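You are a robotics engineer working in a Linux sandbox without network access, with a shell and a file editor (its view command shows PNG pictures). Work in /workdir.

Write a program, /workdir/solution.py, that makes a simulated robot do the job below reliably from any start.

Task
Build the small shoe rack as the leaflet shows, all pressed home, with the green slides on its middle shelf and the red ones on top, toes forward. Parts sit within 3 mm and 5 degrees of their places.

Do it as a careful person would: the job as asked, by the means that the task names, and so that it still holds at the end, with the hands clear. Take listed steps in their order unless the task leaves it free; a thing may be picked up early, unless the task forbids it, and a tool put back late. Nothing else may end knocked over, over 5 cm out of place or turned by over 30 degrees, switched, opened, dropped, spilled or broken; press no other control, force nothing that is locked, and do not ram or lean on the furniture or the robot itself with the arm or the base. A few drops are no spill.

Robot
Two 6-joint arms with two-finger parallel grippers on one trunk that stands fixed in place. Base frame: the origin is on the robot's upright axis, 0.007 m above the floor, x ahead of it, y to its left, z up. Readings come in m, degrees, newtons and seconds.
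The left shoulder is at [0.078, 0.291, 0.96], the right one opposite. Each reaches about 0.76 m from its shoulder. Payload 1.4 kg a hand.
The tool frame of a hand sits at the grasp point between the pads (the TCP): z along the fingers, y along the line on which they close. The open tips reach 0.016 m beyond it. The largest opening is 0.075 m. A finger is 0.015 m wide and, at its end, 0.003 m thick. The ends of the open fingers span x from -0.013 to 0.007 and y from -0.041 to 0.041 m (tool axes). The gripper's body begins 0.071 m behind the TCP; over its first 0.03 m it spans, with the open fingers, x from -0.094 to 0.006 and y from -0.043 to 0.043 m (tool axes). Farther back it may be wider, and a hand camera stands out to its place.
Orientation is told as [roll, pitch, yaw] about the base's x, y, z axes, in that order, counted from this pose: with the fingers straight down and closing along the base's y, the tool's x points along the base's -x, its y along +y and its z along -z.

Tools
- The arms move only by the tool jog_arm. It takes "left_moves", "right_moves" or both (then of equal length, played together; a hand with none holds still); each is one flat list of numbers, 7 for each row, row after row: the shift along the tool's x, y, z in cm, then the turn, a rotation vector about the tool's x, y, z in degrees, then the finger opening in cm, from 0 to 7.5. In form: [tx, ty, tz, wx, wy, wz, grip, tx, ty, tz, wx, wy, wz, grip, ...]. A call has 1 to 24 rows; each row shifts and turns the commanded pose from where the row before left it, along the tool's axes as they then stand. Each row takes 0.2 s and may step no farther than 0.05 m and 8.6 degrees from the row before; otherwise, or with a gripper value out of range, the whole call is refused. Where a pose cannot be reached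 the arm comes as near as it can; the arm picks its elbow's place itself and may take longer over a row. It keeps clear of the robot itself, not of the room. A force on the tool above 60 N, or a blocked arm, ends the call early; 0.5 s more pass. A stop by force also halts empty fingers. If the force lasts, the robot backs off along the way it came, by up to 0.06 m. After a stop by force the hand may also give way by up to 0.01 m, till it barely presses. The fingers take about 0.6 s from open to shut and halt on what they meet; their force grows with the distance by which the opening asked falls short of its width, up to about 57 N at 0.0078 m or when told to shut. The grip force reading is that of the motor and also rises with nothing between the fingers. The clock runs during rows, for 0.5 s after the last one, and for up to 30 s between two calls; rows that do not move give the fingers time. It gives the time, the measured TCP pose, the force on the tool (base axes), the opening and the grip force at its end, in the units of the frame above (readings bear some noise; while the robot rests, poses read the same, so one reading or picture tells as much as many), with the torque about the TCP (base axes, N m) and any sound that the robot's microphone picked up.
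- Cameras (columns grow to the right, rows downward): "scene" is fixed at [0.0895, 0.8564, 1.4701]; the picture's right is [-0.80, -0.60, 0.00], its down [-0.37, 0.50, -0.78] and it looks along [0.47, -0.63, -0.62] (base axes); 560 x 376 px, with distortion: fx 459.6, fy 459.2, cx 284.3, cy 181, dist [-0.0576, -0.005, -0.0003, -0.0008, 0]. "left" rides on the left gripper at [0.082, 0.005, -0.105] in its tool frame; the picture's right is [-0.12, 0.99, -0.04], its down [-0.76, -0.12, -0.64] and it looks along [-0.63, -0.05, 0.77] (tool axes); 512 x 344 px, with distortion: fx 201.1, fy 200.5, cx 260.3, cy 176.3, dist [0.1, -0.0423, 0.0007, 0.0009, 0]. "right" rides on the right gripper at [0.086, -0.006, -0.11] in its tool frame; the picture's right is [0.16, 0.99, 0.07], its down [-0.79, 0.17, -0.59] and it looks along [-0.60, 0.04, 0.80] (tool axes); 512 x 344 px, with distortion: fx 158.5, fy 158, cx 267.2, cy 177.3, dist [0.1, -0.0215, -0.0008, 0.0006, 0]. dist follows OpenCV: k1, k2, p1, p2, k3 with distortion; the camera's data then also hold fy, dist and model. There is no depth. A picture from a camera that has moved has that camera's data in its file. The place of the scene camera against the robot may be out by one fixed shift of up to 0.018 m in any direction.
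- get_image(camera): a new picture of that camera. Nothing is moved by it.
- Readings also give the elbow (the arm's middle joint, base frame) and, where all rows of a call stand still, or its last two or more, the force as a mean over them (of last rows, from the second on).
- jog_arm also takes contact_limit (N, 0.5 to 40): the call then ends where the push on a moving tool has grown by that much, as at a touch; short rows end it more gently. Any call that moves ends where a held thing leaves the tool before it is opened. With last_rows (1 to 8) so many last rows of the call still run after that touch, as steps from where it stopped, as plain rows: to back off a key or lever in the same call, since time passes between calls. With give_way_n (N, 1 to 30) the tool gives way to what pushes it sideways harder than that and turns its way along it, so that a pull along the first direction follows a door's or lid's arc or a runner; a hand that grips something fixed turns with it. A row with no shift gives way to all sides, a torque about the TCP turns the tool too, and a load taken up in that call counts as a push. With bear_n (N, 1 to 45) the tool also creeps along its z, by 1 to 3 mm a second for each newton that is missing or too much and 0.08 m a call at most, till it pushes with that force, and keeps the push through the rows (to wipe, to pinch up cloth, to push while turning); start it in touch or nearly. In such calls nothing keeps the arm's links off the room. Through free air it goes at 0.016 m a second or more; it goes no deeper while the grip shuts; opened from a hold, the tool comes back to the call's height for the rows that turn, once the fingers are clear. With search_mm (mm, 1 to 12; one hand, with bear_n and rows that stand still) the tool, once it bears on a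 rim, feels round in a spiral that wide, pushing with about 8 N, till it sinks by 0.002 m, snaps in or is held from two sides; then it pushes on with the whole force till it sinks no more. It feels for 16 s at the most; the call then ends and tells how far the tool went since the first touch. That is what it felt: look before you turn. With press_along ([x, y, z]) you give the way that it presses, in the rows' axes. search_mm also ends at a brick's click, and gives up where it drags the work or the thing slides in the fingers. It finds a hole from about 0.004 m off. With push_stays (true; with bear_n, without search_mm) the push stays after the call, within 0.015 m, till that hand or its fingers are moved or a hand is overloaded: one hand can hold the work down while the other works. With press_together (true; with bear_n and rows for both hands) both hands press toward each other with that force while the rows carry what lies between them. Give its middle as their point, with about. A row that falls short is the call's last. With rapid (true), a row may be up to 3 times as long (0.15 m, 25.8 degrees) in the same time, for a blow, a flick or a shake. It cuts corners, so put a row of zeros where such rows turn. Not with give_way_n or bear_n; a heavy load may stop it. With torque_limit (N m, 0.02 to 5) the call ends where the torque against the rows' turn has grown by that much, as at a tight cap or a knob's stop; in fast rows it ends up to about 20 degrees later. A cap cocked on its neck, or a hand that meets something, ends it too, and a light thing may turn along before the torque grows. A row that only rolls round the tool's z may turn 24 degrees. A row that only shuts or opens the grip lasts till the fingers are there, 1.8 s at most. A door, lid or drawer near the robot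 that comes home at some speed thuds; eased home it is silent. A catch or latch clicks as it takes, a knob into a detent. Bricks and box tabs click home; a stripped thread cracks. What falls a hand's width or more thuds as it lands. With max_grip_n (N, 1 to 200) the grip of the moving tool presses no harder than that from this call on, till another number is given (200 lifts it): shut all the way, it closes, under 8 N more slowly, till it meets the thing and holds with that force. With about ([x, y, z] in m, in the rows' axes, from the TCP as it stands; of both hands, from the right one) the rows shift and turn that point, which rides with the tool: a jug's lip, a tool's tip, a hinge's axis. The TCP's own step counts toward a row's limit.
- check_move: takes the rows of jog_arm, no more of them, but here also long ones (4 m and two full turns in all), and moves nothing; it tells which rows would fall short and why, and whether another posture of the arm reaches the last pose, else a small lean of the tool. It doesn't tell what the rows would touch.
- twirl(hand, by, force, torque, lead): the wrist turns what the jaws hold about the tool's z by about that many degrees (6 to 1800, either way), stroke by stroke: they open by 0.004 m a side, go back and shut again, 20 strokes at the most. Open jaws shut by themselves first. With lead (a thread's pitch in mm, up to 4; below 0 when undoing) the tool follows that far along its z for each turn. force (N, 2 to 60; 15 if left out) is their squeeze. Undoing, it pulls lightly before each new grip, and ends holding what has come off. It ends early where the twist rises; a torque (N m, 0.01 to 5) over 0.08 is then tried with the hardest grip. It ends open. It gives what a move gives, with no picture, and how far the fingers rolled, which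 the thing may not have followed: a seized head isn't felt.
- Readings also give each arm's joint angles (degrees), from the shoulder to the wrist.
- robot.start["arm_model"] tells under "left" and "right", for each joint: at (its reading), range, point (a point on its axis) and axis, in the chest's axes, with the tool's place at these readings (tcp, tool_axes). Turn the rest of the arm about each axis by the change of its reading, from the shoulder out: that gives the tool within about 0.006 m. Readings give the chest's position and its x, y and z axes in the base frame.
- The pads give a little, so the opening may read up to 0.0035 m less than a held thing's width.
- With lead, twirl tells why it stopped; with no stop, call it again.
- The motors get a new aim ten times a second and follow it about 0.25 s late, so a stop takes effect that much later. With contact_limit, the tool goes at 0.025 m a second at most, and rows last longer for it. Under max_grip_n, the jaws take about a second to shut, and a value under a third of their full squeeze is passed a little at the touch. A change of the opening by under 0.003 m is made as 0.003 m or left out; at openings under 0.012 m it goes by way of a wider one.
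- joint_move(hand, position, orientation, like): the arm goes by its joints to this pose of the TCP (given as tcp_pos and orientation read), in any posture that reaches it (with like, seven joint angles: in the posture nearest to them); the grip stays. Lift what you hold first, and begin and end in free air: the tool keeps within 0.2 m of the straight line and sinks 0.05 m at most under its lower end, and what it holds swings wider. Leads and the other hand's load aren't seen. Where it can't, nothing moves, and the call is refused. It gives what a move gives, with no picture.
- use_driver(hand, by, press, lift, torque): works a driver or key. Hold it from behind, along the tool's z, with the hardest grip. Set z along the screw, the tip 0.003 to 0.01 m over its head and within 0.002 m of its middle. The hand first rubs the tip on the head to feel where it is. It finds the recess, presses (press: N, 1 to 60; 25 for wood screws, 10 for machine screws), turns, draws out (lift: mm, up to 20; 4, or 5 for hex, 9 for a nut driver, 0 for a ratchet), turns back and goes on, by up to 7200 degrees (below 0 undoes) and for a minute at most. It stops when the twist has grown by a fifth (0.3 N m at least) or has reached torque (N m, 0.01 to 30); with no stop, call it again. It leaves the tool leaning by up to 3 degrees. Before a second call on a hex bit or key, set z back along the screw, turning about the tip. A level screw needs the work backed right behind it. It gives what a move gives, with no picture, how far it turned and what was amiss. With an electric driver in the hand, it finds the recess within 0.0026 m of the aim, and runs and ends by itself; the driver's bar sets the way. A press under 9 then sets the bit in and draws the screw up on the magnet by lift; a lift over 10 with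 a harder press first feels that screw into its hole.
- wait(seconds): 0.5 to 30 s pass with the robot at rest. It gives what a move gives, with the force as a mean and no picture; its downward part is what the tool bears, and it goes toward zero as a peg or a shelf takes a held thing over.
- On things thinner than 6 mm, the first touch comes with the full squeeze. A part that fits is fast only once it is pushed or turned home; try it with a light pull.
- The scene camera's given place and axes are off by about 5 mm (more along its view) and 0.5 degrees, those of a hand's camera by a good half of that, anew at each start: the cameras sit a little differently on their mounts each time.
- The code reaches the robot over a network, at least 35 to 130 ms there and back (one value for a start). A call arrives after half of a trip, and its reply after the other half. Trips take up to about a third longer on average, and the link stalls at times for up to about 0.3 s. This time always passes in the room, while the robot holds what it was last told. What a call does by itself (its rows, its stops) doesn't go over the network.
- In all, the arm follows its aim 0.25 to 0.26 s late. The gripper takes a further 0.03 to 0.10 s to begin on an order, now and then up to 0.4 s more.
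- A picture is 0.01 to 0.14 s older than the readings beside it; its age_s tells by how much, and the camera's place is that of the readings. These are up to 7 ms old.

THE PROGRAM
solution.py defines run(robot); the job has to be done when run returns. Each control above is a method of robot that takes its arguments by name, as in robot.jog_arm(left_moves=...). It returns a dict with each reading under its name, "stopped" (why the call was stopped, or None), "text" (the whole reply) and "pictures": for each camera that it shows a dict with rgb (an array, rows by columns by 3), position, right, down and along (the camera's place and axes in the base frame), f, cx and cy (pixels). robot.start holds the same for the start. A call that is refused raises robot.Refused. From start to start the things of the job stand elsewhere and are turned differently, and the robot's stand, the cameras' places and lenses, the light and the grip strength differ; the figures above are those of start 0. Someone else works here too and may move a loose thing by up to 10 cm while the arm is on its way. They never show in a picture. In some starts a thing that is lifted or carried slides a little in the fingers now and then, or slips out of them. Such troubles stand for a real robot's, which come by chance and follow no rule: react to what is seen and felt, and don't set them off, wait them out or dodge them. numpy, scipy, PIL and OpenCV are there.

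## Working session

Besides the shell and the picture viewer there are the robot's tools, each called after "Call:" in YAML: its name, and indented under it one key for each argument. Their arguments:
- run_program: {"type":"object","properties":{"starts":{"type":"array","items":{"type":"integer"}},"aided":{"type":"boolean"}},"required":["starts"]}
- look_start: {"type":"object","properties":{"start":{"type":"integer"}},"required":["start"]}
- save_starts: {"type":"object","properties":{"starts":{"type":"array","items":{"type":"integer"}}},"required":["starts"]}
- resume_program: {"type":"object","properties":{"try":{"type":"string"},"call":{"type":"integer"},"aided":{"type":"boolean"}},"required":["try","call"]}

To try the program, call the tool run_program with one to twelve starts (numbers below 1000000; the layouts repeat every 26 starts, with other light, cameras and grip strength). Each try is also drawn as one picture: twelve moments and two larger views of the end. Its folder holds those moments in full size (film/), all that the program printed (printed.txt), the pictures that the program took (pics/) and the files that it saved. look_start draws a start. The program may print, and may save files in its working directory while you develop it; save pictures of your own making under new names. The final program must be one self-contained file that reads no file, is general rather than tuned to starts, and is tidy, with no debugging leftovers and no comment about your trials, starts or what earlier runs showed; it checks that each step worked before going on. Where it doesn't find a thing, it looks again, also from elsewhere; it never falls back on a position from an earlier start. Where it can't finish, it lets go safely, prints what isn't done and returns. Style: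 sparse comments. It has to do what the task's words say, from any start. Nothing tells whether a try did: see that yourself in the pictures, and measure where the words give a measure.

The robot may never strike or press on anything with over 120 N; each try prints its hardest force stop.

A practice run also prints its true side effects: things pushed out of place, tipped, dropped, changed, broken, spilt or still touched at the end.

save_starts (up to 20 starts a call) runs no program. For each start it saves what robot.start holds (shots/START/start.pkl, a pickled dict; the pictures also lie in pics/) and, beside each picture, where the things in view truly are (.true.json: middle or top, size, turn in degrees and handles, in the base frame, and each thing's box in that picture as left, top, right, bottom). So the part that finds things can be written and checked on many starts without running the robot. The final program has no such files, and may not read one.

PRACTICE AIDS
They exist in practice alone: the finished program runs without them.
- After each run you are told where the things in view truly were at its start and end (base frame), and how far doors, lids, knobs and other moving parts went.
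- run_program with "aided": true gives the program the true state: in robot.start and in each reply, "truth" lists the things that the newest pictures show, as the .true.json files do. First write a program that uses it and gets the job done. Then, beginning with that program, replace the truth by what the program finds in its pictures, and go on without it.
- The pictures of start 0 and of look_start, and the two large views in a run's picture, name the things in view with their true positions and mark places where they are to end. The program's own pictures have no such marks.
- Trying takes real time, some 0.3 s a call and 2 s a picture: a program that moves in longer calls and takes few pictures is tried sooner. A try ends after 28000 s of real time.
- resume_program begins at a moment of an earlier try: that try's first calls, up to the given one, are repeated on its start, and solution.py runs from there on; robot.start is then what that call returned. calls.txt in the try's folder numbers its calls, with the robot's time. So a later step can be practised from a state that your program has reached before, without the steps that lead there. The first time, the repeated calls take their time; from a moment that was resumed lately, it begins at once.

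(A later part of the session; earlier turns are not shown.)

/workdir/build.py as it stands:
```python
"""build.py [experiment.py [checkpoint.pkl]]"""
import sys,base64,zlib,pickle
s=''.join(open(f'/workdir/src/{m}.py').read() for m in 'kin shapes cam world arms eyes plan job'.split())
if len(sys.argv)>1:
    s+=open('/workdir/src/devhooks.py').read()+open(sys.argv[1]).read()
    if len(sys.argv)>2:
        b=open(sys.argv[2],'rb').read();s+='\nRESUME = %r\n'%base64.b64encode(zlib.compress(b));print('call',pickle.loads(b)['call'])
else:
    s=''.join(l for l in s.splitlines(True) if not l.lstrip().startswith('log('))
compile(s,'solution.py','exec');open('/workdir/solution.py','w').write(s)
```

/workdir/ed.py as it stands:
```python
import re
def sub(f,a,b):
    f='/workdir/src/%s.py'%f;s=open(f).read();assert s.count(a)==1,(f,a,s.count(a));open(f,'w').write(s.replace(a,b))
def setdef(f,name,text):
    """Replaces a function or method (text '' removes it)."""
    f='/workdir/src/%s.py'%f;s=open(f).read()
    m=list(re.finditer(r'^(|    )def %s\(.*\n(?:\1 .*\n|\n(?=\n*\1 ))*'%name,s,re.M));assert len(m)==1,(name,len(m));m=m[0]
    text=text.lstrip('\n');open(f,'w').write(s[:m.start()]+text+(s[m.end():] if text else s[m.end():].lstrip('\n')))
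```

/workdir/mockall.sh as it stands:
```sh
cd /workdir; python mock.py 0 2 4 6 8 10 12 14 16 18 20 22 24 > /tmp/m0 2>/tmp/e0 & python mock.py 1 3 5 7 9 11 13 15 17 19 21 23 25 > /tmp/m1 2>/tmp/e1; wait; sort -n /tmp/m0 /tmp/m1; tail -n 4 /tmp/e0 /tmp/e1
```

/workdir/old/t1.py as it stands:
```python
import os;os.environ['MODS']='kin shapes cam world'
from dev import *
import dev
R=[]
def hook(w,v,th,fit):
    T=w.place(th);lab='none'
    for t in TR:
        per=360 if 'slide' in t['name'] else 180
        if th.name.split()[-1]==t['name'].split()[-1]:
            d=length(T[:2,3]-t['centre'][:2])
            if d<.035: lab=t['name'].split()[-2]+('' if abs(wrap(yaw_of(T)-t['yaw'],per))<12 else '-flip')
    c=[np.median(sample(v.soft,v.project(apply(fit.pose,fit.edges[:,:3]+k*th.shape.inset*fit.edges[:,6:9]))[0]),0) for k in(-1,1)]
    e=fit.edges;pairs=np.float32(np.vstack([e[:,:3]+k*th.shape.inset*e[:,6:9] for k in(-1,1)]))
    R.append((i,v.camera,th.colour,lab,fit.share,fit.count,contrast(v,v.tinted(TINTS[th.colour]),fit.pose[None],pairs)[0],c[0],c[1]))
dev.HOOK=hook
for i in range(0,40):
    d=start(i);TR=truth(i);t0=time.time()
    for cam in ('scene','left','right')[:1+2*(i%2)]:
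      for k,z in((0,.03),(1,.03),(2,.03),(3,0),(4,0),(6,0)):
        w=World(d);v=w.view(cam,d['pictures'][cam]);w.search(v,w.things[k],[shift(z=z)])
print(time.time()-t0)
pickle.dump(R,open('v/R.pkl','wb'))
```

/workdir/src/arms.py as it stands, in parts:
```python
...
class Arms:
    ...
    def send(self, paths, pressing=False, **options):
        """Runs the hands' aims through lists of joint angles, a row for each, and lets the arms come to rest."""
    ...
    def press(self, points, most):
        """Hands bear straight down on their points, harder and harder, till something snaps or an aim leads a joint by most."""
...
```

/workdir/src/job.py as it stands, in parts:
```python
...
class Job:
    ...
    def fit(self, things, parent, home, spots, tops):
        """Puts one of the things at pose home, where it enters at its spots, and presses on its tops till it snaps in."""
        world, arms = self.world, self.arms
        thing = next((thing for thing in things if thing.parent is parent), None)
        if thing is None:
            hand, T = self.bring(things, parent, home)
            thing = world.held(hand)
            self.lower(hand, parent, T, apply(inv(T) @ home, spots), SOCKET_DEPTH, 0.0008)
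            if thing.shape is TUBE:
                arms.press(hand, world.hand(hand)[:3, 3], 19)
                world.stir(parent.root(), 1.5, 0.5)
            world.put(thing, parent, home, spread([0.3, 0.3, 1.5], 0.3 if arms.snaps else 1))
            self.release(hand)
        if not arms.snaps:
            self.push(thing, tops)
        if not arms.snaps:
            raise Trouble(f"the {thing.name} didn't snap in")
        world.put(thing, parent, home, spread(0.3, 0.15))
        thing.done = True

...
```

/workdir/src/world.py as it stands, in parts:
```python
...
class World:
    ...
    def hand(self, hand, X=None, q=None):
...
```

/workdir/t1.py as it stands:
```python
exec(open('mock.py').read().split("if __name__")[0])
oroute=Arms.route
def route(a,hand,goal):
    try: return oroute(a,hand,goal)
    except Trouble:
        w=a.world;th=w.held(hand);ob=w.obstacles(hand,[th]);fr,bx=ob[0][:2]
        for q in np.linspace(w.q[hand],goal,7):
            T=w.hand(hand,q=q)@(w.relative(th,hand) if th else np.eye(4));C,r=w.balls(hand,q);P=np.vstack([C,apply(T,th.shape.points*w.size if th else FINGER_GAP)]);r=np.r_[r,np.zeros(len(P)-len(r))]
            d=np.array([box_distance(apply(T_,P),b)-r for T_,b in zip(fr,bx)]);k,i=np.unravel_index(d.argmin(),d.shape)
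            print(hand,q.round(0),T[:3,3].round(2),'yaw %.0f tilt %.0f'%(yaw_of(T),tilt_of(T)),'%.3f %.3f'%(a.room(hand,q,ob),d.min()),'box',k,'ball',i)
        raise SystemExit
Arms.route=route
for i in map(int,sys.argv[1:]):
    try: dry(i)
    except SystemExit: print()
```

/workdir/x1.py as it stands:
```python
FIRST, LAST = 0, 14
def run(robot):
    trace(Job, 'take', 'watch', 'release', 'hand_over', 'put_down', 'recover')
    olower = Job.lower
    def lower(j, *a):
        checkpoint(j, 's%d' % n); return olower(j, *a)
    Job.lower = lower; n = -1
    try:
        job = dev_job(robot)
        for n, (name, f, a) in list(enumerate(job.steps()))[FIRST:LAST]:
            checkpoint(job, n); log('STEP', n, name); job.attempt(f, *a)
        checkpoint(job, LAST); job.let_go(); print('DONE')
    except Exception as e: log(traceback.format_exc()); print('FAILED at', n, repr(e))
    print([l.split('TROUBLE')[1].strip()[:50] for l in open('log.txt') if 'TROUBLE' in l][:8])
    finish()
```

```bash
cd /workdir && cat src/shapes.py mock.py src/devhooks.py
```

```text
# ---------------------------------------------------------------- shapes, at their nominal size

SHELF_HALF, SHELF_HEIGHT, PLATE, SKIRT = np.array([0.1476, 0.0726]), 0.030, 0.004, 0.017
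BOSS_AT, BOSS_RADIUS, SOCKET_RADIUS, SOCKET_DEPTH = np.array([0.1376, 0.0625]), 0.0124, 0.0084, 0.012
CORNERS = np.array([[-1, 1, 0], [1, 1, 0], [-1, -1, 0], [1, -1, 0]]) * np.r_[BOSS_AT, 0]
SLOT_PITCH, RIM_AT = np.array([0.0564, 0.0255]), 0.0659
HUBS = np.array([[-0.0868, 0, 0], [0.0868, 0, 0]])
TUBE_RADIUS, TUBE_LENGTH = 0.008, 0.127
STOREY = TUBE_LENGTH + SHELF_HEIGHT - 2 * SOCKET_DEPTH
BLOCK_HALF, BLOCK_HEIGHT = np.array([0.13, 0.042]), 0.026
BLOCK_HOLES = np.array([[x, y, 0.006] for x in (-0.105, -0.035, 0.035, 0.105) for y in (-0.024, 0.024)])
SLIDE_HALF, SLIDE_HEIGHT, SOLE, STRAP = np.array([0.0675, 0.0285]), 0.0505, 0.015, (-0.004, 0.0384)
SLIDE_AT = 0.056


def ring(radius, z, n=24):
    a = np.linspace(0, 2 * np.pi, n, endpoint=False)
    return np.stack([radius * np.cos(a), radius * np.sin(a), np.full(n, z)], 1)


def box_corners(low, high):
    return np.array(list(itertools.product(*zip(low, high))), float)


def silhouette(pieces, eye, step):
    """Outline of convex pieces seen from eye. Rows: point, tangent, outward direction, wall depth."""
    ahead = unit(np.vstack(pieces).mean(0) - eye)
    across = np.linalg.svd(ahead[None])[2][1:]

    def flat(P):
        return np.float32(1000 * (P - eye) @ across.T / np.maximum((P - eye) @ ahead, 1e-3)[:, None])

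    hulls = [piece[cv2.convexHull(flat(piece), returnPoints=False)[:, 0]] for piece in pieces]
    rows = []
    for hull in hulls:
        sides = np.roll(hull, -1, 0) - hull
        run = np.r_[0, np.cumsum(length(np.cross(sides, unit(hull - eye))))]
        at = np.interp(np.arange(step / 2, run[-1], step), run, np.arange(len(run)))
        k = at.astype(int)
        P = hull[k] + (at - k)[:, None] * sides[k]
        out = unit(np.cross(sides[k], P - eye))
        out *= np.sign((out * (P - hull.mean(0))).sum(1))[:, None]
        keep = np.ones(len(P), bool)
        for other in (flat(h) for h in hulls if h is not hull):
            a, b = flat(P + 0.0005 * out)[:, None] - other, np.roll(other, -1, 0) - other
            turn = a[..., 0] * b[:, 1] - a[..., 1] * b[:, 0]
            keep &= (turn > 0).any(1) & (turn < 0).any(1)
        rows.append(np.c_[P, unit(sides[k]), out, np.zeros(len(P))][keep])
    return np.vstack(rows)


def shelf_pattern():
    """Edges of a shelf's top face, in the rows of silhouette."""
    rows = []

    def line(a, b, out, n, wall=PLATE):
        rows.extend([*np.add(a, t * np.subtract(b, a)), *out, wall] for t in (np.arange(n) + 0.5) / n)

    def arc(centre, radius, a, b, n, way, wall=PLATE):
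        for u in rz(a + (b - a) * (np.arange(n) + 0.5) / n)[:, :2, 0]:
            rows.append([*(centre + radius * u), *(way * u), wall])

    long, wide, fillet = 0.0239, 0.00815, 0.0074
    for x, y in np.array(list(itertools.product(range(-1, 2), range(-2, 3)))) * SLOT_PITCH:
        line((x, y + wide), (x + long - fillet, y + wide), (0, -1), 3)
        arc((x + long - fillet, y + wide - fillet), fillet, 0, 90, 3, -1)
    fan = HUBS[1, :2]
    for inner, outer, a, b in ((0.0105, 0.0253, 0, 90), (0.0343, 0.0493, 0, 45), (0.0343, 0.0493, 45, 90)):
        arc(fan, outer, a + (b - a) / 4, b - (b - a) / 4, 4, -1)
        if b - a < 90:
            arc(fan, inner, a + 14, b - 14, 2, 1)
        for angle, way in ((a, 1), (b, -1)):
            u, v = rz(angle)[:2, 0], way * rz(angle)[:2, 1]
            line(fan + u * (inner + 0.004) + v * 0.0038, fan + u * (outer - 0.004) + v * 0.0038, v, 2)
    line((0, SHELF_HALF[1]), (0.128, SHELF_HALF[1]), (0, 1), 16, SKIRT)
    line((SHELF_HALF[0], 0), (SHELF_HALF[0], 0.053), (1, 0), 8, SKIRT)
    arc(BOSS_AT, BOSS_RADIUS, -25, 115, 6, 1, SHELF_HEIGHT)
    x, y, u, v, wall = np.vstack([np.array(rows) * [i, j, i, j, 1] for i in (1, -1) for j in (1, -1)]).T
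    return np.stack([x, y, 0 * x, -v, u, 0 * x, u, v, 0 * x, wall], 1)


def slide_pieces():
    arc = rz(np.arange(0, 91, 10))[:, :2, 0]
    outline = np.vstack([[-0.0445, 0] + arc * [-0.023, 0.0227], [0.0365, 0] + arc * [0.031, 0.0266]])
    sole = [[x, side * y, z] for x, y in outline for side in (1, -1) for z in (SOLE - 0.0015, SOLE)]
    strap = [[x, side * 0.0274 * y, 0.0094 + rise * z] for y, z in arc ** 0.83 for side in (1, -1)
             for x, rise in zip(STRAP, (0.0418, 0.0331))]
    return [np.array(sole), np.array(strap)]


class Shape:
    """Edges to look for, and boxes (low, high corner) that hide or stop other things."""

    def __init__(self, pieces, step, inset, boxes, pattern=None):
        self.pieces, self.step, self.inset, self.pattern = pieces, step, inset, pattern
        self.boxes = np.array(boxes, float)
        self.middle = (self.boxes[:, 0].min(0) + self.boxes[:, 1].max(0)) / 2
        grids = [combinations(*[np.linspace(a, b, int((b - a) / 0.03) + 2) for a, b in box.T]) for box in self.boxes]
        self.points = np.vstack([np.stack(g, 1) for g in grids])
        marks = self.points if pattern is None else pattern[:, :3]
        self.marks = marks[np.random.default_rng(0).permutation(len(marks))[:40]]

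    def edges(self, eye):
        if self.pattern is not None and eye[2] > 0.12 * length(eye):
            return self.pattern
        return silhouette(self.pieces, eye, self.step)


PLATE_BOX = [[*-SHELF_HALF, -SKIRT], [*SHELF_HALF, 0]]
BLOCK_BOX = [[*-BLOCK_HALF, 0], [*BLOCK_HALF, BLOCK_HEIGHT]]
BOSS = np.vstack([ring(BOSS_RADIUS, 0), ring(BOSS_RADIUS, -SHELF_HEIGHT)])
SHELF = Shape([box_corners(*PLATE_BOX)] + [c + BOSS for c in CORNERS], 0.003, 0.0035,
              [PLATE_BOX] + [[c - [0.011, 0.011, SHELF_HEIGHT], c + [0.011, 0.011, 0]] for c in CORNERS], shelf_pattern())
TUBE = Shape([np.vstack([ring(TUBE_RADIUS, 0), ring(TUBE_RADIUS, TUBE_LENGTH)])], 0.002, 0.002,
             [[[-0.0075, -0.0075, 0], [0.0075, 0.0075, TUBE_LENGTH]]])
BLOCK = Shape([box_corners(*BLOCK_BOX)[1::2]], 0.004, 0.005, [BLOCK_BOX])
SLIDE = Shape(slide_pieces(), 0.0025, 0.005, [[[-SLIDE_HALF[0], -0.022, 0], [SLIDE_HALF[0], 0.022, SOLE]],
                                             [[STRAP[0], -0.027, 0], [STRAP[1], 0.027, 0.032]],
                                             [[STRAP[0], -0.018, 0], [STRAP[1], 0.018, SLIDE_HEIGHT]]])

# A finger's sections along the tool's z: where its back edge lies and how thick it is at its front.
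FINGER_Z = np.array([-0.072, -0.056, -0.040, -0.020, -0.008, 0.0, 0.007, 0.013, 0.016])
FINGER_BACK = np.array([-0.068, -0.056, -0.0437, -0.0304, -0.023, -0.0178, -0.0114, -0.0059, -0.002])
FINGER_THICK = np.array([0.029, 0.028, 0.0198, 0.0111, 0.0069, 0.0057, 0.0045, 0.0034, 0.003])
FINGER_FRONT = 0.005
FINGERTIP = np.array([0.003, 0, 0.016])
FINGER_GAP = np.array([[x, 0, z] for z, back in zip(FINGER_Z[::2], FINGER_BACK[::2]) for x in (back, FINGER_FRONT)])
FINGER_BALLS = 36


def finger_edges(width):
    z = np.linspace(-0.039, 0.0125, 24)
    rows = []
    for side in (1, -1):
        back = np.stack([np.interp(z, FINGER_Z, FINGER_BACK), 0 * z + side * width / 2, z], 1)
        outer = np.stack([0 * z + FINGER_FRONT, side * (width / 2 + np.interp(z, FINGER_Z, FINGER_THICK)), z], 1)
        for P, way in ((back, -side), (outer, side)):
            rows.append(np.c_[P, unit(np.gradient(P, axis=0)), np.tile([0, way, 0, 0], (len(z), 1))])
        rows.append([[0.0043, side * (width / 2 + 0.0013), 0.016, 0, 1, 0, 0.6, 0, 0.8, 0]] * 3)
    return np.vstack(rows)


def hand_pieces(width):
    """Convex pieces of a hand that its own camera sees."""
    pieces = [box_corners((-0.094, -0.052, -0.094), (0.006, 0.052, -0.066)),
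              box_corners((-0.08, -0.04, -0.16), (-0.004, 0.04, -0.09))]
    for side in (1, -1):
        y = side * width / 2
        cuts = np.array([[[back, y, z], [FINGER_FRONT, y, z], [FINGER_FRONT, y + side * thick, z]]
                         for z, back, thick in zip(FINGER_Z, FINGER_BACK, FINGER_THICK)])
        pieces += [cuts[:4].reshape(-1, 3), cuts[3:].reshape(-1, 3)]
    return pieces


def hand_balls(width, camera):
    """Balls (x, y, z, radius) that fill a hand."""
    balls = []
    for z in (0.0135, 0.005, -0.006, -0.019, -0.035, -0.057):
        back, thick = np.interp(z, FINGER_Z, FINGER_BACK), np.interp(z, FINGER_Z, FINGER_THICK)
        for x, r in ((FINGER_FRONT - thick / 2, thick / 2), (back / 2, thick / 3), (back + thick / 4, thick / 4)):
            balls += [[x, side * (width / 2 + r), z, r + 0.001] for side in (1, -1)]
    balls += [[x, y, -0.085, 0.018] for x in (-0.08, -0.044, -0.008) for y in (-0.034, 0, 0.034)]
    balls += [[-0.044, 0, z, 0.036] for z in (-0.11, -0.14)]
    balls += [[*(camera + [0.006, 0, -0.008]), 0.021]]
    balls += [[x, 0, -0.112, 0.01] for x in (0.01, 0.035, 0.06)]
    return np.array(balls)


def link_balls(joints, axes):
    """Centres and radii of balls that fill an arm's links."""
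    _, shoulder, elbow, fore, wrist, _ = np.moveaxis(joints, -2, 0)
    ahead, motor = unit(fore - elbow), 0.06 * axes[..., 4, :]
    crook = elbow + 0.045 * ahead + 0.05 * np.cross(ahead, axes[..., 1, :])
    centres = [shoulder + t * (elbow - shoulder) for t in (0.2, 0.4, 0.6, 0.8, 1)]
    centres += [crook + t * (fore - crook) for t in (0, 0.25, 0.5, 0.75, 1)]
    centres += [wrist, wrist + motor, (fore + wrist) / 2 + motor]
    return np.stack(centres, -2), np.array([0.046] * 7 + [0.04] * 6)
"""Kinematic dry run of the planner on the true layouts."""
import os,sys
os.environ['MODS']='kin shapes cam world arms eyes plan job';os.environ['OMP_NUM_THREADS']=os.environ['OPENBLAS_NUM_THREADS']='1'
exec(open('dev.py').read())
def log(*a): pass
def mm(v): return v
pd=mm
def world_from_truth(job,i):
    w=job.world;T=truth(i);s=thing(T,'blue')[0]['size'][0]/.3
    w.x[w.at['size']]=s;w.x[w.at['floor']]=thing(T,'blue')[0]['foot_top_z'][0]
    for sh,c in zip(w.shelves,('blue','cream','pink')):
        sh.name,sh.colour=c+' shelf',c;t=thing(T,c)[0];w.put(sh,None,pose(rz(t['yaw']),[*t['centre'][:2],w.floor+.03*s]),spread(1,1))
    B=thing(T,'block') or (i<14 and thing(truth(i+26),'block'))
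    B=tpose(B[0],0) if B else w.place(w.shelves[0])@w.facing(w.shelves[0])@shift(y=-.168);B[2,3]=w.floor
    w.put(w.block,None,B,spread(1,1))
    L=thing(T,'green')+thing(T,'red')
    if len(L)<4:
        for j in (i+26,i-26):
            if 0<=j<40: L+=[t for t in thing(truth(j),'slide') if min(length(np.subtract(t['centre'],u['centre'])[:2]) for u in L)>.05]
    for sl in w.slides:
        t=next((t for t in L if sl.colour in t['name']),None)
        if t: L.remove(t);w.put(sl,None,pose(rz(t['yaw']),[*t['centre'][:2],w.floor]),spread(1,1))
        else: sl.done=True
    w.mark_out()
    for h in SIDE: w.mask_hand(w.lens[h]);w.q[h]=job.arms.aim[h]=inverse(h,lookout(h,2))[0]
OUT=[];ROWS=[0]
def send(a,paths,**k):
    for h,p in paths.items(): a.aim[h]=a.world.q[h]=np.array(p[-1]);ROWS[0]+=len(p)+2.5
    for h in paths:
        if a.opening[h]>0: a.world.width[h]=a.opening[h]
Arms.send=send;Arms.STICKING=np.zeros(6)
def press(a,P,m):
    a.snaps+=1;f=min(19/np.abs(yielding(h,a.world.q[h],p)).max() for h,p in P.items())*len(P)
    if f<28: OUT.append('(%dN)'%f)
Arms.press=press
Eyes.look=lambda e,c,t: set(t)
otake=Job.take
def take(j,hand,th,grip):
    og=j.arms.grip
    def g(h,o,f=0): og(h,o);j.world.width[h]=o or grip.width-.001
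    j.arms.grip=g
    try: otake(j,hand,th,grip)
    finally: del j.arms.grip
    H=j.world.hand(hand);OUT.append('%s%d'%(hand[0],(180-tilt_of(H))*(1 if H[2,0]<.01 else -1)))
Job.take=take
def dry(i):
    job=Job(type('R',(),dict(start=start(i))));world_from_truth(job,i);OUT.clear();ROWS[0]=0;t=time.time()
    for name,f,a in job.steps():
        job.arms.snaps=0
        for k in range(2):
            try: f(*a);break
            except Trouble as e: OUT.append('<%s>'%e)
            except IndexError: OUT.append('<none>');break
        else: break
        OUT.append('|' if 'tube' not in name else '')
    print(i,' '.join(filter(None,OUT)),'%.0fs sim %.0fs cpu'%(ROWS[0]*.2,time.time()-t),flush=True)
    return job
if __name__=='__main__':
    for i in map(int,sys.argv[1:]): dry(i)


# ---- dev only
import sys, pickle, time, traceback, copy
np.set_printoptions(precision=4, suppress=True, linewidth=200)
LOG = dict(t=0.0, n=0, truth=[], views=[], calls=[], moves=[])
def log(*a):
    if a[0] != '  view': flush()
    print('[%5.0f #%d]' % (LOG['t'], len(LOG['calls'])), *a, file=open('log.txt', 'a'))
def mm(v): return (np.asarray(v) * 1000).round(1)
def pd(T): d = untwist(T); return '%s %s' % (mm(d[:3]), np.degrees(d[3:]).round(2))
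class Spy:
    def __init__(s, r): s.r = r; s.start = r.start; s.Refused = r.Refused; LOG['truth'] = r.start.get('truth') or []; 
    def jog_arm(s, **k):
        r = s.r.jog_arm(**k); LOG['t'] = r['time']
        ex = [l for l in r['text'].split('\n') if not l.startswith(('left_', 'right_', 'time', 'chest')) and 'joints allow' not in l]
        if ex or r['stopped']: log('ROBOT', r['stopped'], ex)
        LOG['calls'].append({a: b for a, b in r.items() if a not in ('pictures', 'truth', 'text')})
        return r
    def get_image(s, **k):
        r = s.r.get_image(**k); LOG['truth'] = r.get('truth') or []; LOG['calls'].append(k); return r
def state(w):
    ix = lambda p: w.things.index(p) if isinstance(p, Thing) else p
    return dict(x=w.x.copy(), P=w.P.copy(), q=dict(w.q), width=dict(w.width), fences=list(w.fences), ground=getattr(w, 'ground', None), shelves=[ix(t) for t in w.shelves],
                things=[(t.name, t.colour, ix(t.parent), t.T, t.done) for t in w.things])
def flush():
    for v in LOG['views']:
        im = cv2.resize(v.rgb, None, fx=2, fy=2, interpolation=cv2.INTER_CUBIC)
        for ok, f in v.drawn:
            for u, m in zip(f.uv, f.met): cv2.circle(im, tuple(int(a) for a in u * 2 + 1), 1, ((0, 255, 0) if ok else (255, 255, 0)) if m else (255, 0, 0), -1)
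        cv2.imwrite('o%03d.jpg' % v.n, (im if v.camera == 'scene' else im[::-1, ::-1])[..., ::-1])
        log('  view', v.n, v.camera, ' '.join(v.notes))
    LOG['views'] = []
def hook():
    ov, om, ol, os_, osend = World.view, World.match, World.locate, World.search, Arms.send
    def view(w, camera, picture):
        any(u.notes for u in LOG['views']) and flush(); v = ov(w, camera, picture); LOG['n'] += 1; v.n = LOG['n']; v.drawn = []; v.notes = []; LOG['views'].append(v)
        pickle.dump(dict(cam=camera, pic=picture, state=state(w), truth=LOG['truth'], t=LOG['t'], call=len(LOG['calls'])), open('v%03d.pkl' % v.n, 'wb'))
        return v
    def match(w, v, t): w.last = om(w, v, t); return w.last
    def locate(w, v, t, *a, **k):
        r = ol(w, v, t, *a, **k); f = w.last
        if f and hasattr(v, 'notes'):
            v.notes.append('%s%s%d(%d,%.2f,%.1f)' % ('' if r else '!', t.name[:2] if 'block' not in t.name else 'BL', w.things.index(t), f.count, f.share, getattr(f, 'surprise', 0)))
            if f.count: v.drawn.append((r, f))
        return r
    def search(w, v, t, *a, **k):
        r = os_(w, v, t, *a, **k)
        if hasattr(v, 'notes'):
            v.notes.append('S:%s%d=%s' % (t.name[:2], w.things.index(t), r and '%d,%.2f' % (t.fit.count, t.fit.share)))
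            if r: v.drawn.append((r, t.fit))
        return r
    def send(a, paths, **k):
        flush(); a0, q0 = dict(a.aim), dict(a.world.q)
        try: osend(a, paths, **k)
        finally: LOG['moves'] += [(h, sys._getframe(1).f_code.co_name, a0[h], q0[h], a.aim[h], a.world.q[h], np.array(p), a.force[h], LOG['t']) for h, p in paths.items()]
    World.view, World.match, World.locate, World.search, Arms.send = view, match, locate, search, send
def compare(w, truth):
    out = []
    for t in w.known():
        T = w.place(t); c = apply(T, t.shape.middle * w.size)
        o = [u for u in truth if t.name in u['name'] and ('block' in t.name) == ('block' in u['name'])]
        if o and t.shape is not TUBE:
            u = min(o, key=lambda u: length(c - u['centre']))
            out.append('%s %s %.1f' % (t.name[:3], mm(c - u['centre']).round(0), wrap(yaw_of(T) - u['yaw'], 360 if t.shape is SLIDE else 180)))
    return ' | '.join(out)

def set_state(w, d):
    th = lambda p: w.things[p] if isinstance(p, int) else p
    w.x, w.P, w.q, w.width, w.fences, w.ground = d['x'].copy(), d['P'].copy(), dict(d['q']), dict(d['width']), list(d['fences']), d['ground']
    w.shelves = [th(i) for i in d['shelves']]
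    for t, (t.name, t.colour, p, t.T, t.done) in zip(w.things, d['things']): t.parent = th(p)
def checkpoint(job, name):
    a = job.arms; log('CHECKPOINT', name)
    pickle.dump(dict(state=state(job.world), arms={k: v for k, v in vars(a).items() if k not in ('robot', 'world')}, start={k: v for k, v in a.robot.start.items() if k != 'truth'}, call=len(LOG['calls'])), open('c%s.pkl' % name, 'wb'))
def dev_job(robot):
    hook(); robot = Spy(robot)
    if 'RESUME' not in globals():
        job = Job(robot); job.eyes.survey(); flush()
        if robot.start.get('truth'): log(compare(job.world, robot.start['truth']), job.world.size)
        return job
    import base64, zlib
    c = pickle.loads(zlib.decompress(base64.b64decode(RESUME))); robot.start = c['start']; LOG['calls'] = [None] * c['call']
    job = Job(robot)
    for h in SIDE: job.world.mask_hand(job.world.lens[h])
    set_state(job.world, c['state']); vars(job.arms).update(c['arms'])
    return job
def trace(cls, *names):
    def wrap_(f, n):
        def g(s, *a, **k):
            flush(); log('>', n, *[x if isinstance(x, str) else '%s%d' % (x.name, s.world.things.index(x)) if isinstance(x, Thing) else 'tilt %.0f' % (180 - tilt_of(x.T)) if isinstance(x, Grip) else '' for x in a])
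            return f(s, *a, **k)
        return g
    for n in names: setattr(cls, n, wrap_(getattr(cls, n), n))
def finish():
    flush(); pickle.dump(LOG['calls'], open('calls.pkl', 'wb')); pickle.dump(LOG['moves'], open('moves.pkl', 'wb')); print('t %.0f cpu %.0f calls %d' % (LOG['t'], time.process_time(), len(LOG['calls'])))
```

```bash
cd /workdir && python - <<'E'
from ed import *
sub('job','arms.press(hand, world.hand(hand)[:3, 3], 19)','arms.press({hand: world.hand(hand)[:3, 3]}, 19)')
E
cat src/kin.py; timeout 500 python t1.py 1 23
```

```text
import contextlib
import functools
import itertools

import cv2
import numpy as np
from scipy.spatial.transform import Rotation

# ---------------------------------------------------------------- poses

UP = np.array([0.0, 0.0, 1.0])
DOWN_TOOL = np.diag([-1.0, 1.0, -1.0])
SIDE = {"left": 1.0, "right": -1.0}
OTHER = {"left": "right", "right": "left"}


def rot(v):
    v = np.asarray(v, float)
    if v.ndim == 1:
        return cv2.Rodrigues(v)[0]
    return Rotation.from_rotvec(v.reshape(-1, 3)).as_matrix().reshape(v.shape + (3,))


def rotvec(R):
    return Rotation.from_matrix(R).as_rotvec()


def about(axis, deg):
    a = np.radians(deg)
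    i, j = (axis + 1) % 3, (axis + 2) % 3
    R = np.zeros(np.shape(a) + (3, 3))
    R[..., axis, axis] = 1
    R[..., i, i] = R[..., j, j] = np.cos(a)
    R[..., j, i] = np.sin(a)
    R[..., i, j] = -R[..., j, i]
    return R


def rx(deg):
    return about(0, deg)


def ry(deg):
    return about(1, deg)


def rz(deg):
    return about(2, deg)


def pose(R, p=(0, 0, 0)):
    T = np.zeros(np.broadcast_shapes(np.shape(R)[:-2], np.shape(p)[:-1]) + (4, 4))
    T[..., :3, :3], T[..., :3, 3], T[..., 3, 3] = R, p, 1
    return T


def shift(x=0.0, y=0.0, z=0.0):
    return pose(np.eye(3), np.stack(np.broadcast_arrays(x, y, z), -1))


def twist(x):
    return pose(rot(x[..., 3:6]), x[..., :3])


def untwist(T):
    return np.concatenate([T[..., :3, 3], rotvec(T[..., :3, :3])], -1)


inv = np.linalg.inv


def apply(T, P):
    """Points P carried by a pose, or by each of a stack of poses."""
    if T.ndim == 2:
        return np.asarray(P) @ T[:3, :3].T + T[:3, 3]
    return P @ np.swapaxes(T[..., :3, :3], -1, -2) + T[..., None, :3, 3]


def scaled(T, s):
    return pose(T[..., :3, :3], T[..., :3, 3] * s)


def length(v):
    return np.linalg.norm(v, axis=-1)


def unit(v):
    return v / np.maximum(length(v), 1e-12)[..., None]


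def yaw_of(T):
    return np.degrees(np.arctan2(T[..., 1, 0], T[..., 0, 0]))


def tilt_of(T):
    return np.degrees(np.arccos(np.clip(T[..., 2, 2], -1, 1)))


def wrap(deg, period=360.0):
    return (deg + period / 2) % period - period / 2


def gap(A, B):
    """Distance (m) and angle (degrees) between two poses."""
    cos = ((A[..., :3, :3] * B[..., :3, :3]).sum((-1, -2)) - 1) / 2
    return length(A[..., :3, 3] - B[..., :3, 3]), np.degrees(np.arccos(np.clip(cos, -1, 1)))


def blend(A, B, t):
    t = np.asarray(t, float)[..., None]
    turn = rotvec(A[:3, :3].T @ B[:3, :3])
    return pose(A[:3, :3] @ rot(turn * t), A[:3, 3] + t * (B[:3, 3] - A[:3, 3]))


def point_motion(P):
    """For each point, the matrix that turns a small twist into its shift."""
    return np.concatenate([np.tile(np.eye(3), (len(P), 1, 1)), np.cross(P[:, None], np.eye(3))], 2)


def tool_axes(heading, tilt):
    """Fingers down, then leaning by tilt towards the heading; they close level."""
    return rz(heading) @ ry(-np.asarray(tilt, float)) @ DOWN_TOOL


def combinations(*values):
    return [a.ravel() for a in np.meshgrid(*values, indexing="ij")]


# ---------------------------------------------------------------- arm geometry

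SHOULDER_Z, UPPER_ARM, WRIST_LINK = 0.96, 0.264, 0.074
FOREARM, FOREARM_BEND = np.hypot(0.245, 0.06), np.arctan2(0.06, 0.245)
TCP_FROM_WRIST = np.array([0.044, 0.0, 0.1663])
JOINT_LOW = np.array([-148.0, -88, 2, -88, -88, -118])
JOINT_HIGH = np.array([148.0, 118, 175, 88, 88, 118])
JOINT_STIFFNESS = np.array([225.0, 225, 240, 13, 11, 10])
LEVEL_TOOL = np.array([[0.0, 0, 1], [0, 1, 0], [-1, 0, 0]])


def arm_base(hand):
    return np.array([0.06, 0.3 * SIDE[hand], SHOULDER_Z])


def bearing(hand, p):
    d = p - arm_base(hand)
    return np.degrees(np.arctan2(d[..., 1], d[..., 0]))


def forward(hand, q):
    """Tool pose, and a point on each joint's axis and that axis."""
    q = np.moveaxis(np.asarray(q, float), -1, 0)
    swing = rz(q[0])
    shoulder = arm_base(hand) + 0.02 * swing[..., 0]
    elbow = shoulder + UPPER_ARM * (swing @ ry(q[1]))[..., 2]
    fore = elbow + swing @ ry(q[1] + q[2] - 90) @ [0.245, 0, 0.06]
    link = swing @ ry(q[1] + q[2] + q[3] - 90)
    wrist = fore + WRIST_LINK * link[..., 0]
    R = link @ rz(q[4]) @ rx(q[5]) @ LEVEL_TOOL
    points = np.stack([shoulder - 0.02 * swing[..., 0], shoulder, elbow, fore, wrist, wrist], -2)
    axes = np.stack([swing[..., 2], swing[..., 1], swing[..., 1], swing[..., 1], link[..., 2], R[..., 2]], -2)
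    return pose(R, wrist + R @ TCP_FROM_WRIST), points, axes


def joint_room(q):
    return np.minimum(q - JOINT_LOW, JOINT_HIGH - q).min(-1)


def inverse(hand, T):
    """Joint angles for tool poses and the room (degrees, 1 for 1 mm of reach) that they leave."""
    w = T[..., :3, 3] - T[..., :3, :3] @ TCP_FROM_WRIST - arm_base(hand)
    swing = np.degrees(np.arctan2(w[..., 1], w[..., 0]))
    M = rz(-swing) @ T[..., :3, :3] @ LEVEL_TOOL.T
    pitch = np.arctan2(-M[..., 2, 0], M[..., 0, 0])
    r = length(w[..., :2]) - 0.02 - WRIST_LINK * np.cos(pitch)
    h = w[..., 2] + WRIST_LINK * np.sin(pitch)
    d = np.hypot(r, h)
    bend = np.arccos(np.clip((d * d - UPPER_ARM ** 2 - FOREARM ** 2) / (2 * UPPER_ARM * FOREARM), -1, 1))
    lean = np.arctan2(r, h) - np.arctan2(FOREARM * np.sin(bend), UPPER_ARM + FOREARM * np.cos(bend))
    bend = bend + FOREARM_BEND
    q = np.degrees(np.stack([np.radians(swing), lean, bend, pitch - lean - bend + np.pi / 2,
                             np.arcsin(np.clip(M[..., 1, 0], -1, 1)), np.arctan2(-M[..., 1, 2], M[..., 1, 1])], -1))
    return q, np.minimum(joint_room(q), 1000 * (UPPER_ARM + FOREARM - d))


def yielding(hand, q, point):
    """How far the joints' aims have to lead them (degrees) for each newton that a point of the hand bears down with."""
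    _, joints, axes = forward(hand, q)
    return np.degrees(-np.cross(axes, point[..., None, :] - joints)[..., 2] / JOINT_STIFFNESS)


def read_pose(reply, hand):
    R = Rotation.from_euler("xyz", reply[hand + "_orientation"], degrees=True).as_matrix()
    return pose(R @ DOWN_TOOL, reply[hand + "_tcp_pos"])
1 l53 (27N) r29 l23 r17 l17 r90 | r24 r53 | l14 l37 | l71 (25N) r41 l41 r29 r14 l89 | l44 l56 | r14 l48 | 512s sim 57s cpu
23 l35 r35 l11 r11 l14 r90 | r40 | r24 r14 l24 | l65 r65 l29 r35 r14 l90 | l14 l56 | l48 | 488s sim 41s cpu
```

View /workdir/start0/pics/000_scene.png

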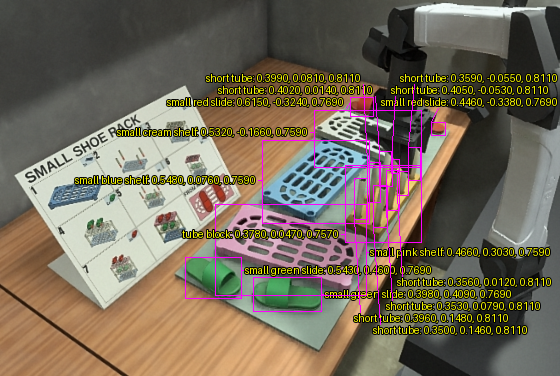

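```bash
cd /workdir && python build.py x1.py && (nohup bash mockall.sh > /tmp/mockall.out 2>&1 &) ; sleep 1; echo ok
```

```text
ok
```

Call:
run_program:
  starts: [16,11,0]
  aided: true

```text
start 16: the program ran to its end; ended at 102 s after 68 calls; force stops 0; side effects: kr tube7 is still touched; picture: runs/026_start16/film.png
truly, at the start (base frame, m): small blue shelf middle [0.502, -0.034, 0.773], turned -99.0 degrees; small green slide middle [0.371, 0.358, 0.783], turned -164.0 degrees; small green slide middle [0.377, -0.418, 0.783], turned -160.0 degrees; small red slide middle [0.514, 0.371, 0.783], turned -170.0 degrees; small red slide middle [0.513, -0.41, 0.783], turned -175.0 degrees; small cream shelf middle [0.454, 0.208, 0.773], turned 177.0 degrees; small pink shelf middle [0.442, -0.291, 0.773], turned -177.0 degrees; short tube middle [0.338, -0.153, 0.824], turned 118.0 degrees; short tube middle [0.293, -0.147, 0.824], turned 150.0 degrees; short tube middle [0.347, -0.088, 0.824], turned 60.0 degrees; short tube middle [0.303, -0.082, 0.824], turned 57.0 degrees; short tube middle [0.356, -0.023, 0.824], turned 167.0 degrees; short tube middle [0.312, -0.016, 0.824], turned -151.0 degrees; short tube middle [0.366, 0.042, 0.824], turned -37.0 degrees; short tube middle [0.321, 0.049, 0.824], turned 80.0 degrees; tube block middle [0.33, -0.052, 0.771], turned 82.0 degrees
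truly, at the end (base frame, m): small blue shelf middle [0.502, -0.034, 0.773], turned -99.0 degrees; small green slide middle [0.371, 0.358, 0.783], turned -164.0 degrees; small green slide middle [0.377, -0.418, 0.783], turned -160.0 degrees; small red slide middle [0.514, 0.371, 0.783], turned -170.0 degrees; small cream shelf middle [0.454, 0.208, 0.773], turned 177.0 degrees; small pink shelf middle [0.442, -0.291, 0.773], turned -177.0 degrees; short tube middle [0.338, -0.153, 0.824], turned 117.0 degrees; short tube middle [0.294, -0.147, 0.824], turned 150.0 degrees; short tube middle [0.348, -0.088, 0.824], turned 60.0 degrees; short tube middle [0.303, -0.082, 0.824], turned 56.0 degrees; short tube middle [0.357, -0.023, 0.824], turned 167.0 degrees; short tube middle [0.313, -0.017, 0.824], turned -152.0 degrees; short tube middle [0.367, 0.042, 0.824], turned -38.0 degrees; short tube middle [0.58, 0.085, 0.836], turned 171.0 degrees; rack board middle [0.43, -0.032, 0.753], turned -90.0 degrees; tube block middle [0.33, -0.053, 0.771], turned 82.0 degrees
FAILED at 0 TypeError('hook.<locals>.send() takes 2 positional arguments but 3 were given')
[]
t 102 cpu 22 calls 68

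start 11: the program ran to its end; ended at 73 s after 55 calls; force stops 0; side effects: kr tube7 is still touched; picture: runs/026_start11/film.png
truly, at the start (base frame, m): small blue shelf middle [0.473, 0.004, 0.766], turned -92.0 degrees; small green slide middle [0.37, 0.43, 0.776], turned -173.0 degrees; small green slide middle [0.514, 0.412, 0.776], turned 6.0 degrees; small red slide middle [0.286, -0.363, 0.776], turned -8.0 degrees; small red slide middle [0.52, -0.381, 0.776], turned 3.0 degrees; small cream shelf middle [0.429, 0.285, 0.766], turned 175.0 degrees; small pink shelf middle [0.378, -0.234, 0.766], turned 180.0 degrees; short tube middle [0.298, -0.066, 0.82], turned -98.0 degrees; short tube middle [0.252, -0.054, 0.82], turned 123.0 degrees; short tube middle [0.315, 0.001, 0.82], turned 134.0 degrees; short tube middle [0.269, 0.013, 0.82], turned -48.0 degrees; short tube middle [0.332, 0.068, 0.82], turned 84.0 degrees; short tube middle [0.286, 0.08, 0.82], turned 126.0 degrees; short tube middle [0.349, 0.135, 0.82], turned -159.0 degrees; short tube middle [0.303, 0.147, 0.82], turned 28.0 degrees; tube block middle [0.301, 0.04, 0.764], turned 76.0 degrees
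truly, at the end (base frame, m): small blue shelf middle [0.473, 0.004, 0.766], turned -92.0 degrees; small green slide middle [0.37, 0.43, 0.776], turned -173.0 degrees; small green slide middle [0.514, 0.412, 0.776], turned 6.0 degrees; small red slide middle [0.286, -0.363, 0.776], turned -8.0 degrees; small red slide middle [0.52, -0.381, 0.776], turned 3.0 degrees; small cream shelf middle [0.429, 0.285, 0.766], turned 175.0 degrees; small pink shelf middle [0.378, -0.234, 0.766], turned 180.0 degrees; short tube middle [0.252, -0.054, 0.82], turned 123.0 degrees; short tube middle [0.315, 0.001, 0.82], turned 134.0 degrees; short tube middle [0.269, 0.013, 0.82], turned -48.0 degrees; short tube middle [0.332, 0.068, 0.82], turned 84.0 degrees; short tube middle [0.287, 0.08, 0.82], turned 126.0 degrees; short tube middle [0.35, 0.135, 0.82], turned -159.0 degrees; short tube middle [0.538, 0.138, 0.832], turned 116.0 degrees; rack board middle [0.401, 0.024, 0.745], turned -96.0 degrees; tube block middle [0.301, 0.04, 0.764], turned 75.0 degrees
FAILED at 0 TypeError('hook.<locals>.send() takes 2 positional arguments but 3 were given')
[]
t 73 cpu 14 calls 55

start 0: the program ran to its end; ended at 78 s after 56 calls; force stops 0; side effects: kr tube0 is still touched; picture: runs/026_start0/film.png
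truly, at the start (base frame, m): small blue shelf middle [0.548, 0.076, 0.759], turned -88.0 degrees; small green slide middle [0.398, 0.409, 0.769], turned 28.0 degrees; small green slide middle [0.543, 0.46, 0.769], turned -178.0 degrees; small red slide middle [0.446, -0.338, 0.769], turned 9.0 degrees; small red slide middle [0.615, -0.324, 0.769], turned 12.0 degrees; small cream shelf middle [0.532, -0.166, 0.759], turned 0.0 degrees; small pink shelf middle [0.466, 0.303, 0.759], turned -165.0 degrees; short tube middle [0.405, -0.053, 0.811], turned 18.0 degrees; short tube middle [0.359, -0.055, 0.811], turned 171.0 degrees; short tube middle [0.402, 0.014, 0.811], turned 82.0 degrees; short tube middle [0.356, 0.012, 0.811], turned -16.0 degrees; short tube middle [0.399, 0.081, 0.811], turned -179.0 degrees; short tube middle [0.353, 0.079, 0.811], turned 3.0 degrees; short tube middle [0.396, 0.148, 0.811], turned -175.0 degrees; short tube middle [0.35, 0.146, 0.811], turned -59.0 degrees; tube block middle [0.378, 0.047, 0.757], turned 93.0 degrees
truly, at the end (base frame, m): small blue shelf middle [0.548, 0.076, 0.759], turned -88.0 degrees; small green slide middle [0.398, 0.409, 0.769], turned 28.0 degrees; small green slide middle [0.543, 0.46, 0.769], turned -178.0 degrees; small red slide middle [0.446, -0.338, 0.769], turned 9.0 degrees; small red slide middle [0.615, -0.324, 0.769], turned 12.0 degrees; small cream shelf middle [0.532, -0.166, 0.759], turned 0.0 degrees; small pink shelf middle [0.466, 0.303, 0.759], turned -165.0 degrees; short tube middle [0.611, -0.055, 0.823], turned -88.0 degrees; short tube middle [0.36, -0.055, 0.811], turned 171.0 degrees; short tube middle [0.402, 0.014, 0.811], turned 82.0 degrees; short tube middle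 [0.356, 0.012, 0.811], turned -16.0 degrees; short tube middle [0.399, 0.081, 0.811], turned -179.0 degrees; short tube middle [0.353, 0.079, 0.811], turned 3.0 degrees; short tube middle [0.396, 0.148, 0.811], turned -175.0 degrees; short tube middle [0.35, 0.146, 0.811], turned -59.0 degrees; rack board middle [0.494, 0.061, 0.739], turned -84.0 degrees
FAILED at 0 TypeError('hook.<locals>.send() takes 2 positional arguments but 3 were given')
[]
t 78 cpu 15 calls 56
```

```bash
cd /workdir && python - <<'E'
from ed import *
sub('devhooks','def send(a, paths, **k):','def send(a, paths, *r, **k):')
sub('devhooks','osend(a, paths, **k)','osend(a, paths, *r, **k)')
E
python build.py x1.py; rm -rf runs/026*; cat /tmp/m0 /tmp/m1; df -h /workdir | tail -1
```

```text
0 r41 l29 r17 l11 r14 l90 | l36 | l14 l25 | r77 l41 r29 l23 l14 r89 | r14 l56 | r32 l44 | 497s sim 67s cpu
2 l47 r41 l17 r11 l14 r90 | r36 | r0 l48 | l77 r71 l35 r29 r14 l89 <no clear way for the arm> | l14 r56 | l24 r14 l60 | 530s sim 71s cpu
4 l47 r47 l17 r17 r14 l90 | l14 l57 | r14 l40 | l77 r71 (26N) l35 r41 l17 r89 | r14 <no place to put the red slide down> <no place to put the red slide down> 438s sim 25s cpu
6 l23 r23 l11 r11 l14 | l14 l25 | r24 l24 | r17 l23 r29 l29 r14 <the hands can't meet> <the hands can't meet> 339s sim 21s cpu
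8 l35 r11 l11 r11 r41 | l32 | r14 l24 | l54 r29 l29 r29 l14 <the hands can't meet> <the hands can't meet> 324s sim 19s cpu
1 l53 (27N) r29 l23 r17 l17 r90 | r24 r53 | l14 l37 | l71 (25N) r41 l41 r29 r14 l89 | l44 l56 | r14 l48 | 512s sim 82s cpu
3 l47 l29 l23 l11 l38 | l24 l33 | r24 r15 l24 | l71 l41 l41 l29 r14 l89 | r14 l52 | l14 l41 | 520s sim 53s cpu
5 l41 r23 l17 r11 l14 r90 | r24 | l32 r40 | l71 r41 l35 r23 r14 l89 | l14 r48 | r0 l56 | 502s sim 55s cpu
7 r41 l29 r11 l11 l41 | r14 r33 | l32 r33 | r53 (25N) l47 r29 l41 r14 l89 | l14 r48 | <no hand can take the red slide> <no hand can take the red slide> 444s sim 51s cpu
/dev/vda        252G  3.3G   78G   4% /
```

Call:
run_program:
  starts: [16,11,0]
  aided: true

```text
start 16: the program ran to its end; ended at 942 s after 772 calls; force stops 0; side effects: none; picture: runs/027_start16/film.png
truly, at the start (base frame, m): small blue shelf middle [0.502, -0.034, 0.773], turned -99.0 degrees; small green slide middle [0.371, 0.358, 0.783], turned -164.0 degrees; small green slide middle [0.377, -0.418, 0.783], turned -160.0 degrees; small red slide middle [0.514, 0.371, 0.783], turned -170.0 degrees; small red slide middle [0.513, -0.41, 0.783], turned -175.0 degrees; small cream shelf middle [0.454, 0.208, 0.773], turned 177.0 degrees; small pink shelf middle [0.442, -0.291, 0.773], turned -177.0 degrees; short tube middle [0.338, -0.153, 0.824], turned 118.0 degrees; short tube middle [0.293, -0.147, 0.824], turned 150.0 degrees; short tube middle [0.347, -0.088, 0.824], turned 60.0 degrees; short tube middle [0.303, -0.082, 0.824], turned 57.0 degrees; short tube middle [0.356, -0.023, 0.824], turned 167.0 degrees; short tube middle [0.312, -0.016, 0.824], turned -151.0 degrees; short tube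 middle [0.366, 0.042, 0.824], turned -37.0 degrees; short tube middle [0.321, 0.049, 0.824], turned 80.0 degrees; tube block middle [0.33, -0.052, 0.771], turned 82.0 degrees
truly, at the end (base frame, m): small blue shelf middle [0.499, -0.033, 0.773], turned -99.0 degrees; small green slide middle [0.494, 0.024, 0.933], turned 176.0 degrees; small green slide middle [0.488, -0.085, 0.933], turned 171.0 degrees; small red slide middle [0.514, 0.371, 0.783], turned -170.0 degrees; small red slide middle [0.513, -0.41, 0.783], turned -175.0 degrees; small cream shelf middle [0.499, -0.033, 0.896], turned -99.0 degrees; small pink shelf middle [0.442, -0.291, 0.773], turned -177.0 degrees; short tube middle [0.339, -0.154, 0.824], turned 117.0 degrees; short tube middle [0.294, -0.147, 0.824], turned 150.0 degrees; short tube middle [0.348, -0.089, 0.824], turned 60.0 degrees; short tube middle [0.304, -0.082, 0.824], turned 56.0 degrees; short tube middle [0.421, -0.152, 0.836], turned 151.0 degrees; short tube middle [0.461, 0.104, 0.836], turned -92.0 degrees; short tube middle [0.538, -0.17, 0.836], turned -38.0 degrees; short tube middle [0.577, 0.086, 0.836], turned 170.0 degrees; rack board middle [0.43, -0.032, 0.753], turned -90.0 degrees
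FAILED at 6 Trouble('the green slide lies off its place')
['the green slide lies off its place', 'the green slide lies off its place', 'the green slide lies off its place', 'the green slide lies off its place', 'the green slide lies off its place', "the green slide isn't seen where it should be", 'the green slide lies off its place', 'the green slide lies off its place']
t 942 cpu 100 calls 772

start 11: the program ran to its end; ended at 711 s after 573 calls; force stops 0; side effects: kr green0 is still touched; picture: runs/027_start11/film.png
truly, at the start (base frame, m): small blue shelf middle [0.473, 0.004, 0.766], turned -92.0 degrees; small green slide middle [0.37, 0.43, 0.776], turned -173.0 degrees; small green slide middle [0.514, 0.412, 0.776], turned 6.0 degrees; small red slide middle [0.286, -0.363, 0.776], turned -8.0 degrees; small red slide middle [0.52, -0.381, 0.776], turned 3.0 degrees; small cream shelf middle [0.429, 0.285, 0.766], turned 175.0 degrees; small pink shelf middle [0.378, -0.234, 0.766], turned 180.0 degrees; short tube middle [0.298, -0.066, 0.82], turned -98.0 degrees; short tube middle [0.252, -0.054, 0.82], turned 123.0 degrees; short tube middle [0.315, 0.001, 0.82], turned 134.0 degrees; short tube middle [0.269, 0.013, 0.82], turned -48.0 degrees; short tube middle [0.332, 0.068, 0.82], turned 84.0 degrees; short tube middle [0.286, 0.08, 0.82], turned 126.0 degrees; short tube middle [0.349, 0.135, 0.82], turned -159.0 degrees; short tube middle [0.303, 0.147, 0.82], turned 28.0 degrees; tube block middle [0.301, 0.04, 0.764], turned 76.0 degrees
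truly, at the end (base frame, m): small blue shelf middle [0.475, 0.002, 0.766], turned -92.0 degrees; small green slide middle [0.475, -0.053, 0.976], turned 179.0 degrees; small green slide middle [0.514, 0.412, 0.776], turned 6.0 degrees; small red slide middle [0.286, -0.363, 0.776], turned -8.0 degrees; small red slide middle [0.52, -0.381, 0.776], turned 3.0 degrees; small cream shelf middle [0.475, 0.002, 0.895], turned 88.0 degrees; small pink shelf middle [0.378, -0.234, 0.766], turned 180.0 degrees; short tube middle [0.298, -0.066, 0.82], turned -98.0 degrees; short tube middle [0.252, -0.054, 0.82], turned 123.0 degrees; short tube middle [0.316, 0.001, 0.82], turned 134.0 degrees; short tube middle [0.333, 0.068, 0.82], turned 83.0 degrees; short tube middle [0.533, -0.136, 0.832], turned 123.0 degrees; short tube middle [0.418, 0.14, 0.832], turned -147.0 degrees; short tube middle [0.542, 0.136, 0.832], turned 115.0 degrees; rack board middle [0.401, 0.024, 0.745], turned -96.0 degrees; tube block middle [0.301, 0.041, 0.764], turned 75.0 degrees
FAILED at 5 Trouble("the green slide isn't seen where it should be")
['the green slide lies off its place', 'the green slide lies off its place', 'the green slide lies off its place', 'the green slide lies off its place', 'the green slide lies off its place', 'the green slide lies off its place', 'the green slide lies off its place']
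t 711 cpu 74 calls 573

start 0: the program ran to its end; ended at 441 s after 290 calls; force stops 0; side effects: none; picture: runs/027_start0/film.png
truly, at the start (base frame, m): small blue shelf middle [0.548, 0.076, 0.759], turned -88.0 degrees; small green slide middle [0.398, 0.409, 0.769], turned 28.0 degrees; small green slide middle [0.543, 0.46, 0.769], turned -178.0 degrees; small red slide middle [0.446, -0.338, 0.769], turned 9.0 degrees; small red slide middle [0.615, -0.324, 0.769], turned 12.0 degrees; small cream shelf middle [0.532, -0.166, 0.759], turned 0.0 degrees; small pink shelf middle [0.466, 0.303, 0.759], turned -165.0 degrees; short tube middle [0.405, -0.053, 0.811], turned 18.0 degrees; short tube middle [0.359, -0.055, 0.811], turned 171.0 degrees; short tube middle [0.402, 0.014, 0.811], turned 82.0 degrees; short tube middle [0.356, 0.012, 0.811], turned -16.0 degrees; short tube middle [0.399, 0.081, 0.811], turned -179.0 degrees; short tube middle [0.353, 0.079, 0.811], turned 3.0 degrees; short tube middle [0.396, 0.148, 0.811], turned -175.0 degrees; short tube middle [0.35, 0.146, 0.811], turned -59.0 degrees; tube block middle [0.378, 0.047, 0.757], turned 93.0 degrees
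truly, at the end (base frame, m): small blue shelf middle [0.547, 0.076, 0.759], turned -89.0 degrees; small green slide middle [0.398, 0.409, 0.769], turned 28.0 degrees; small green slide middle [0.543, 0.46, 0.769], turned -178.0 degrees; small red slide middle [0.446, -0.338, 0.769], turned 9.0 degrees; small red slide middle [0.615, -0.324, 0.769], turned 12.0 degrees; small cream shelf middle [0.532, -0.166, 0.759], turned 0.0 degrees; small pink shelf middle [0.466, 0.303, 0.759], turned -165.0 degrees; short tube middle [0.61, -0.055, 0.823], turned -88.0 degrees; short tube middle [0.681, 0.215, 0.747], turned 99.0 degrees; short tube middle [0.402, 0.014, 0.811], turned 82.0 degrees; short tube middle [0.356, 0.012, 0.811], turned -16.0 degrees; short tube middle [0.399, 0.081, 0.811], turned -178.0 degrees; short tube middle [0.353, 0.079, 0.811], turned 3.0 degrees; short tube middle [0.396, 0.148, 0.811], turned -175.0 degrees; short tube middle [0.35, 0.146, 0.811], turned -59.0 degrees; rack board middle [0.494, 0.061, 0.739], turned -84.0 degrees
FAILED at 1 Trouble("the tube didn't snap in")
["the tube didn't snap in", "the tube didn't snap in", "the tube didn't snap in", "the tube didn't snap in", "the tube didn't snap in", "the tube didn't snap in", "the tube didn't snap in"]
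t 441 cpu 36 calls 290
```

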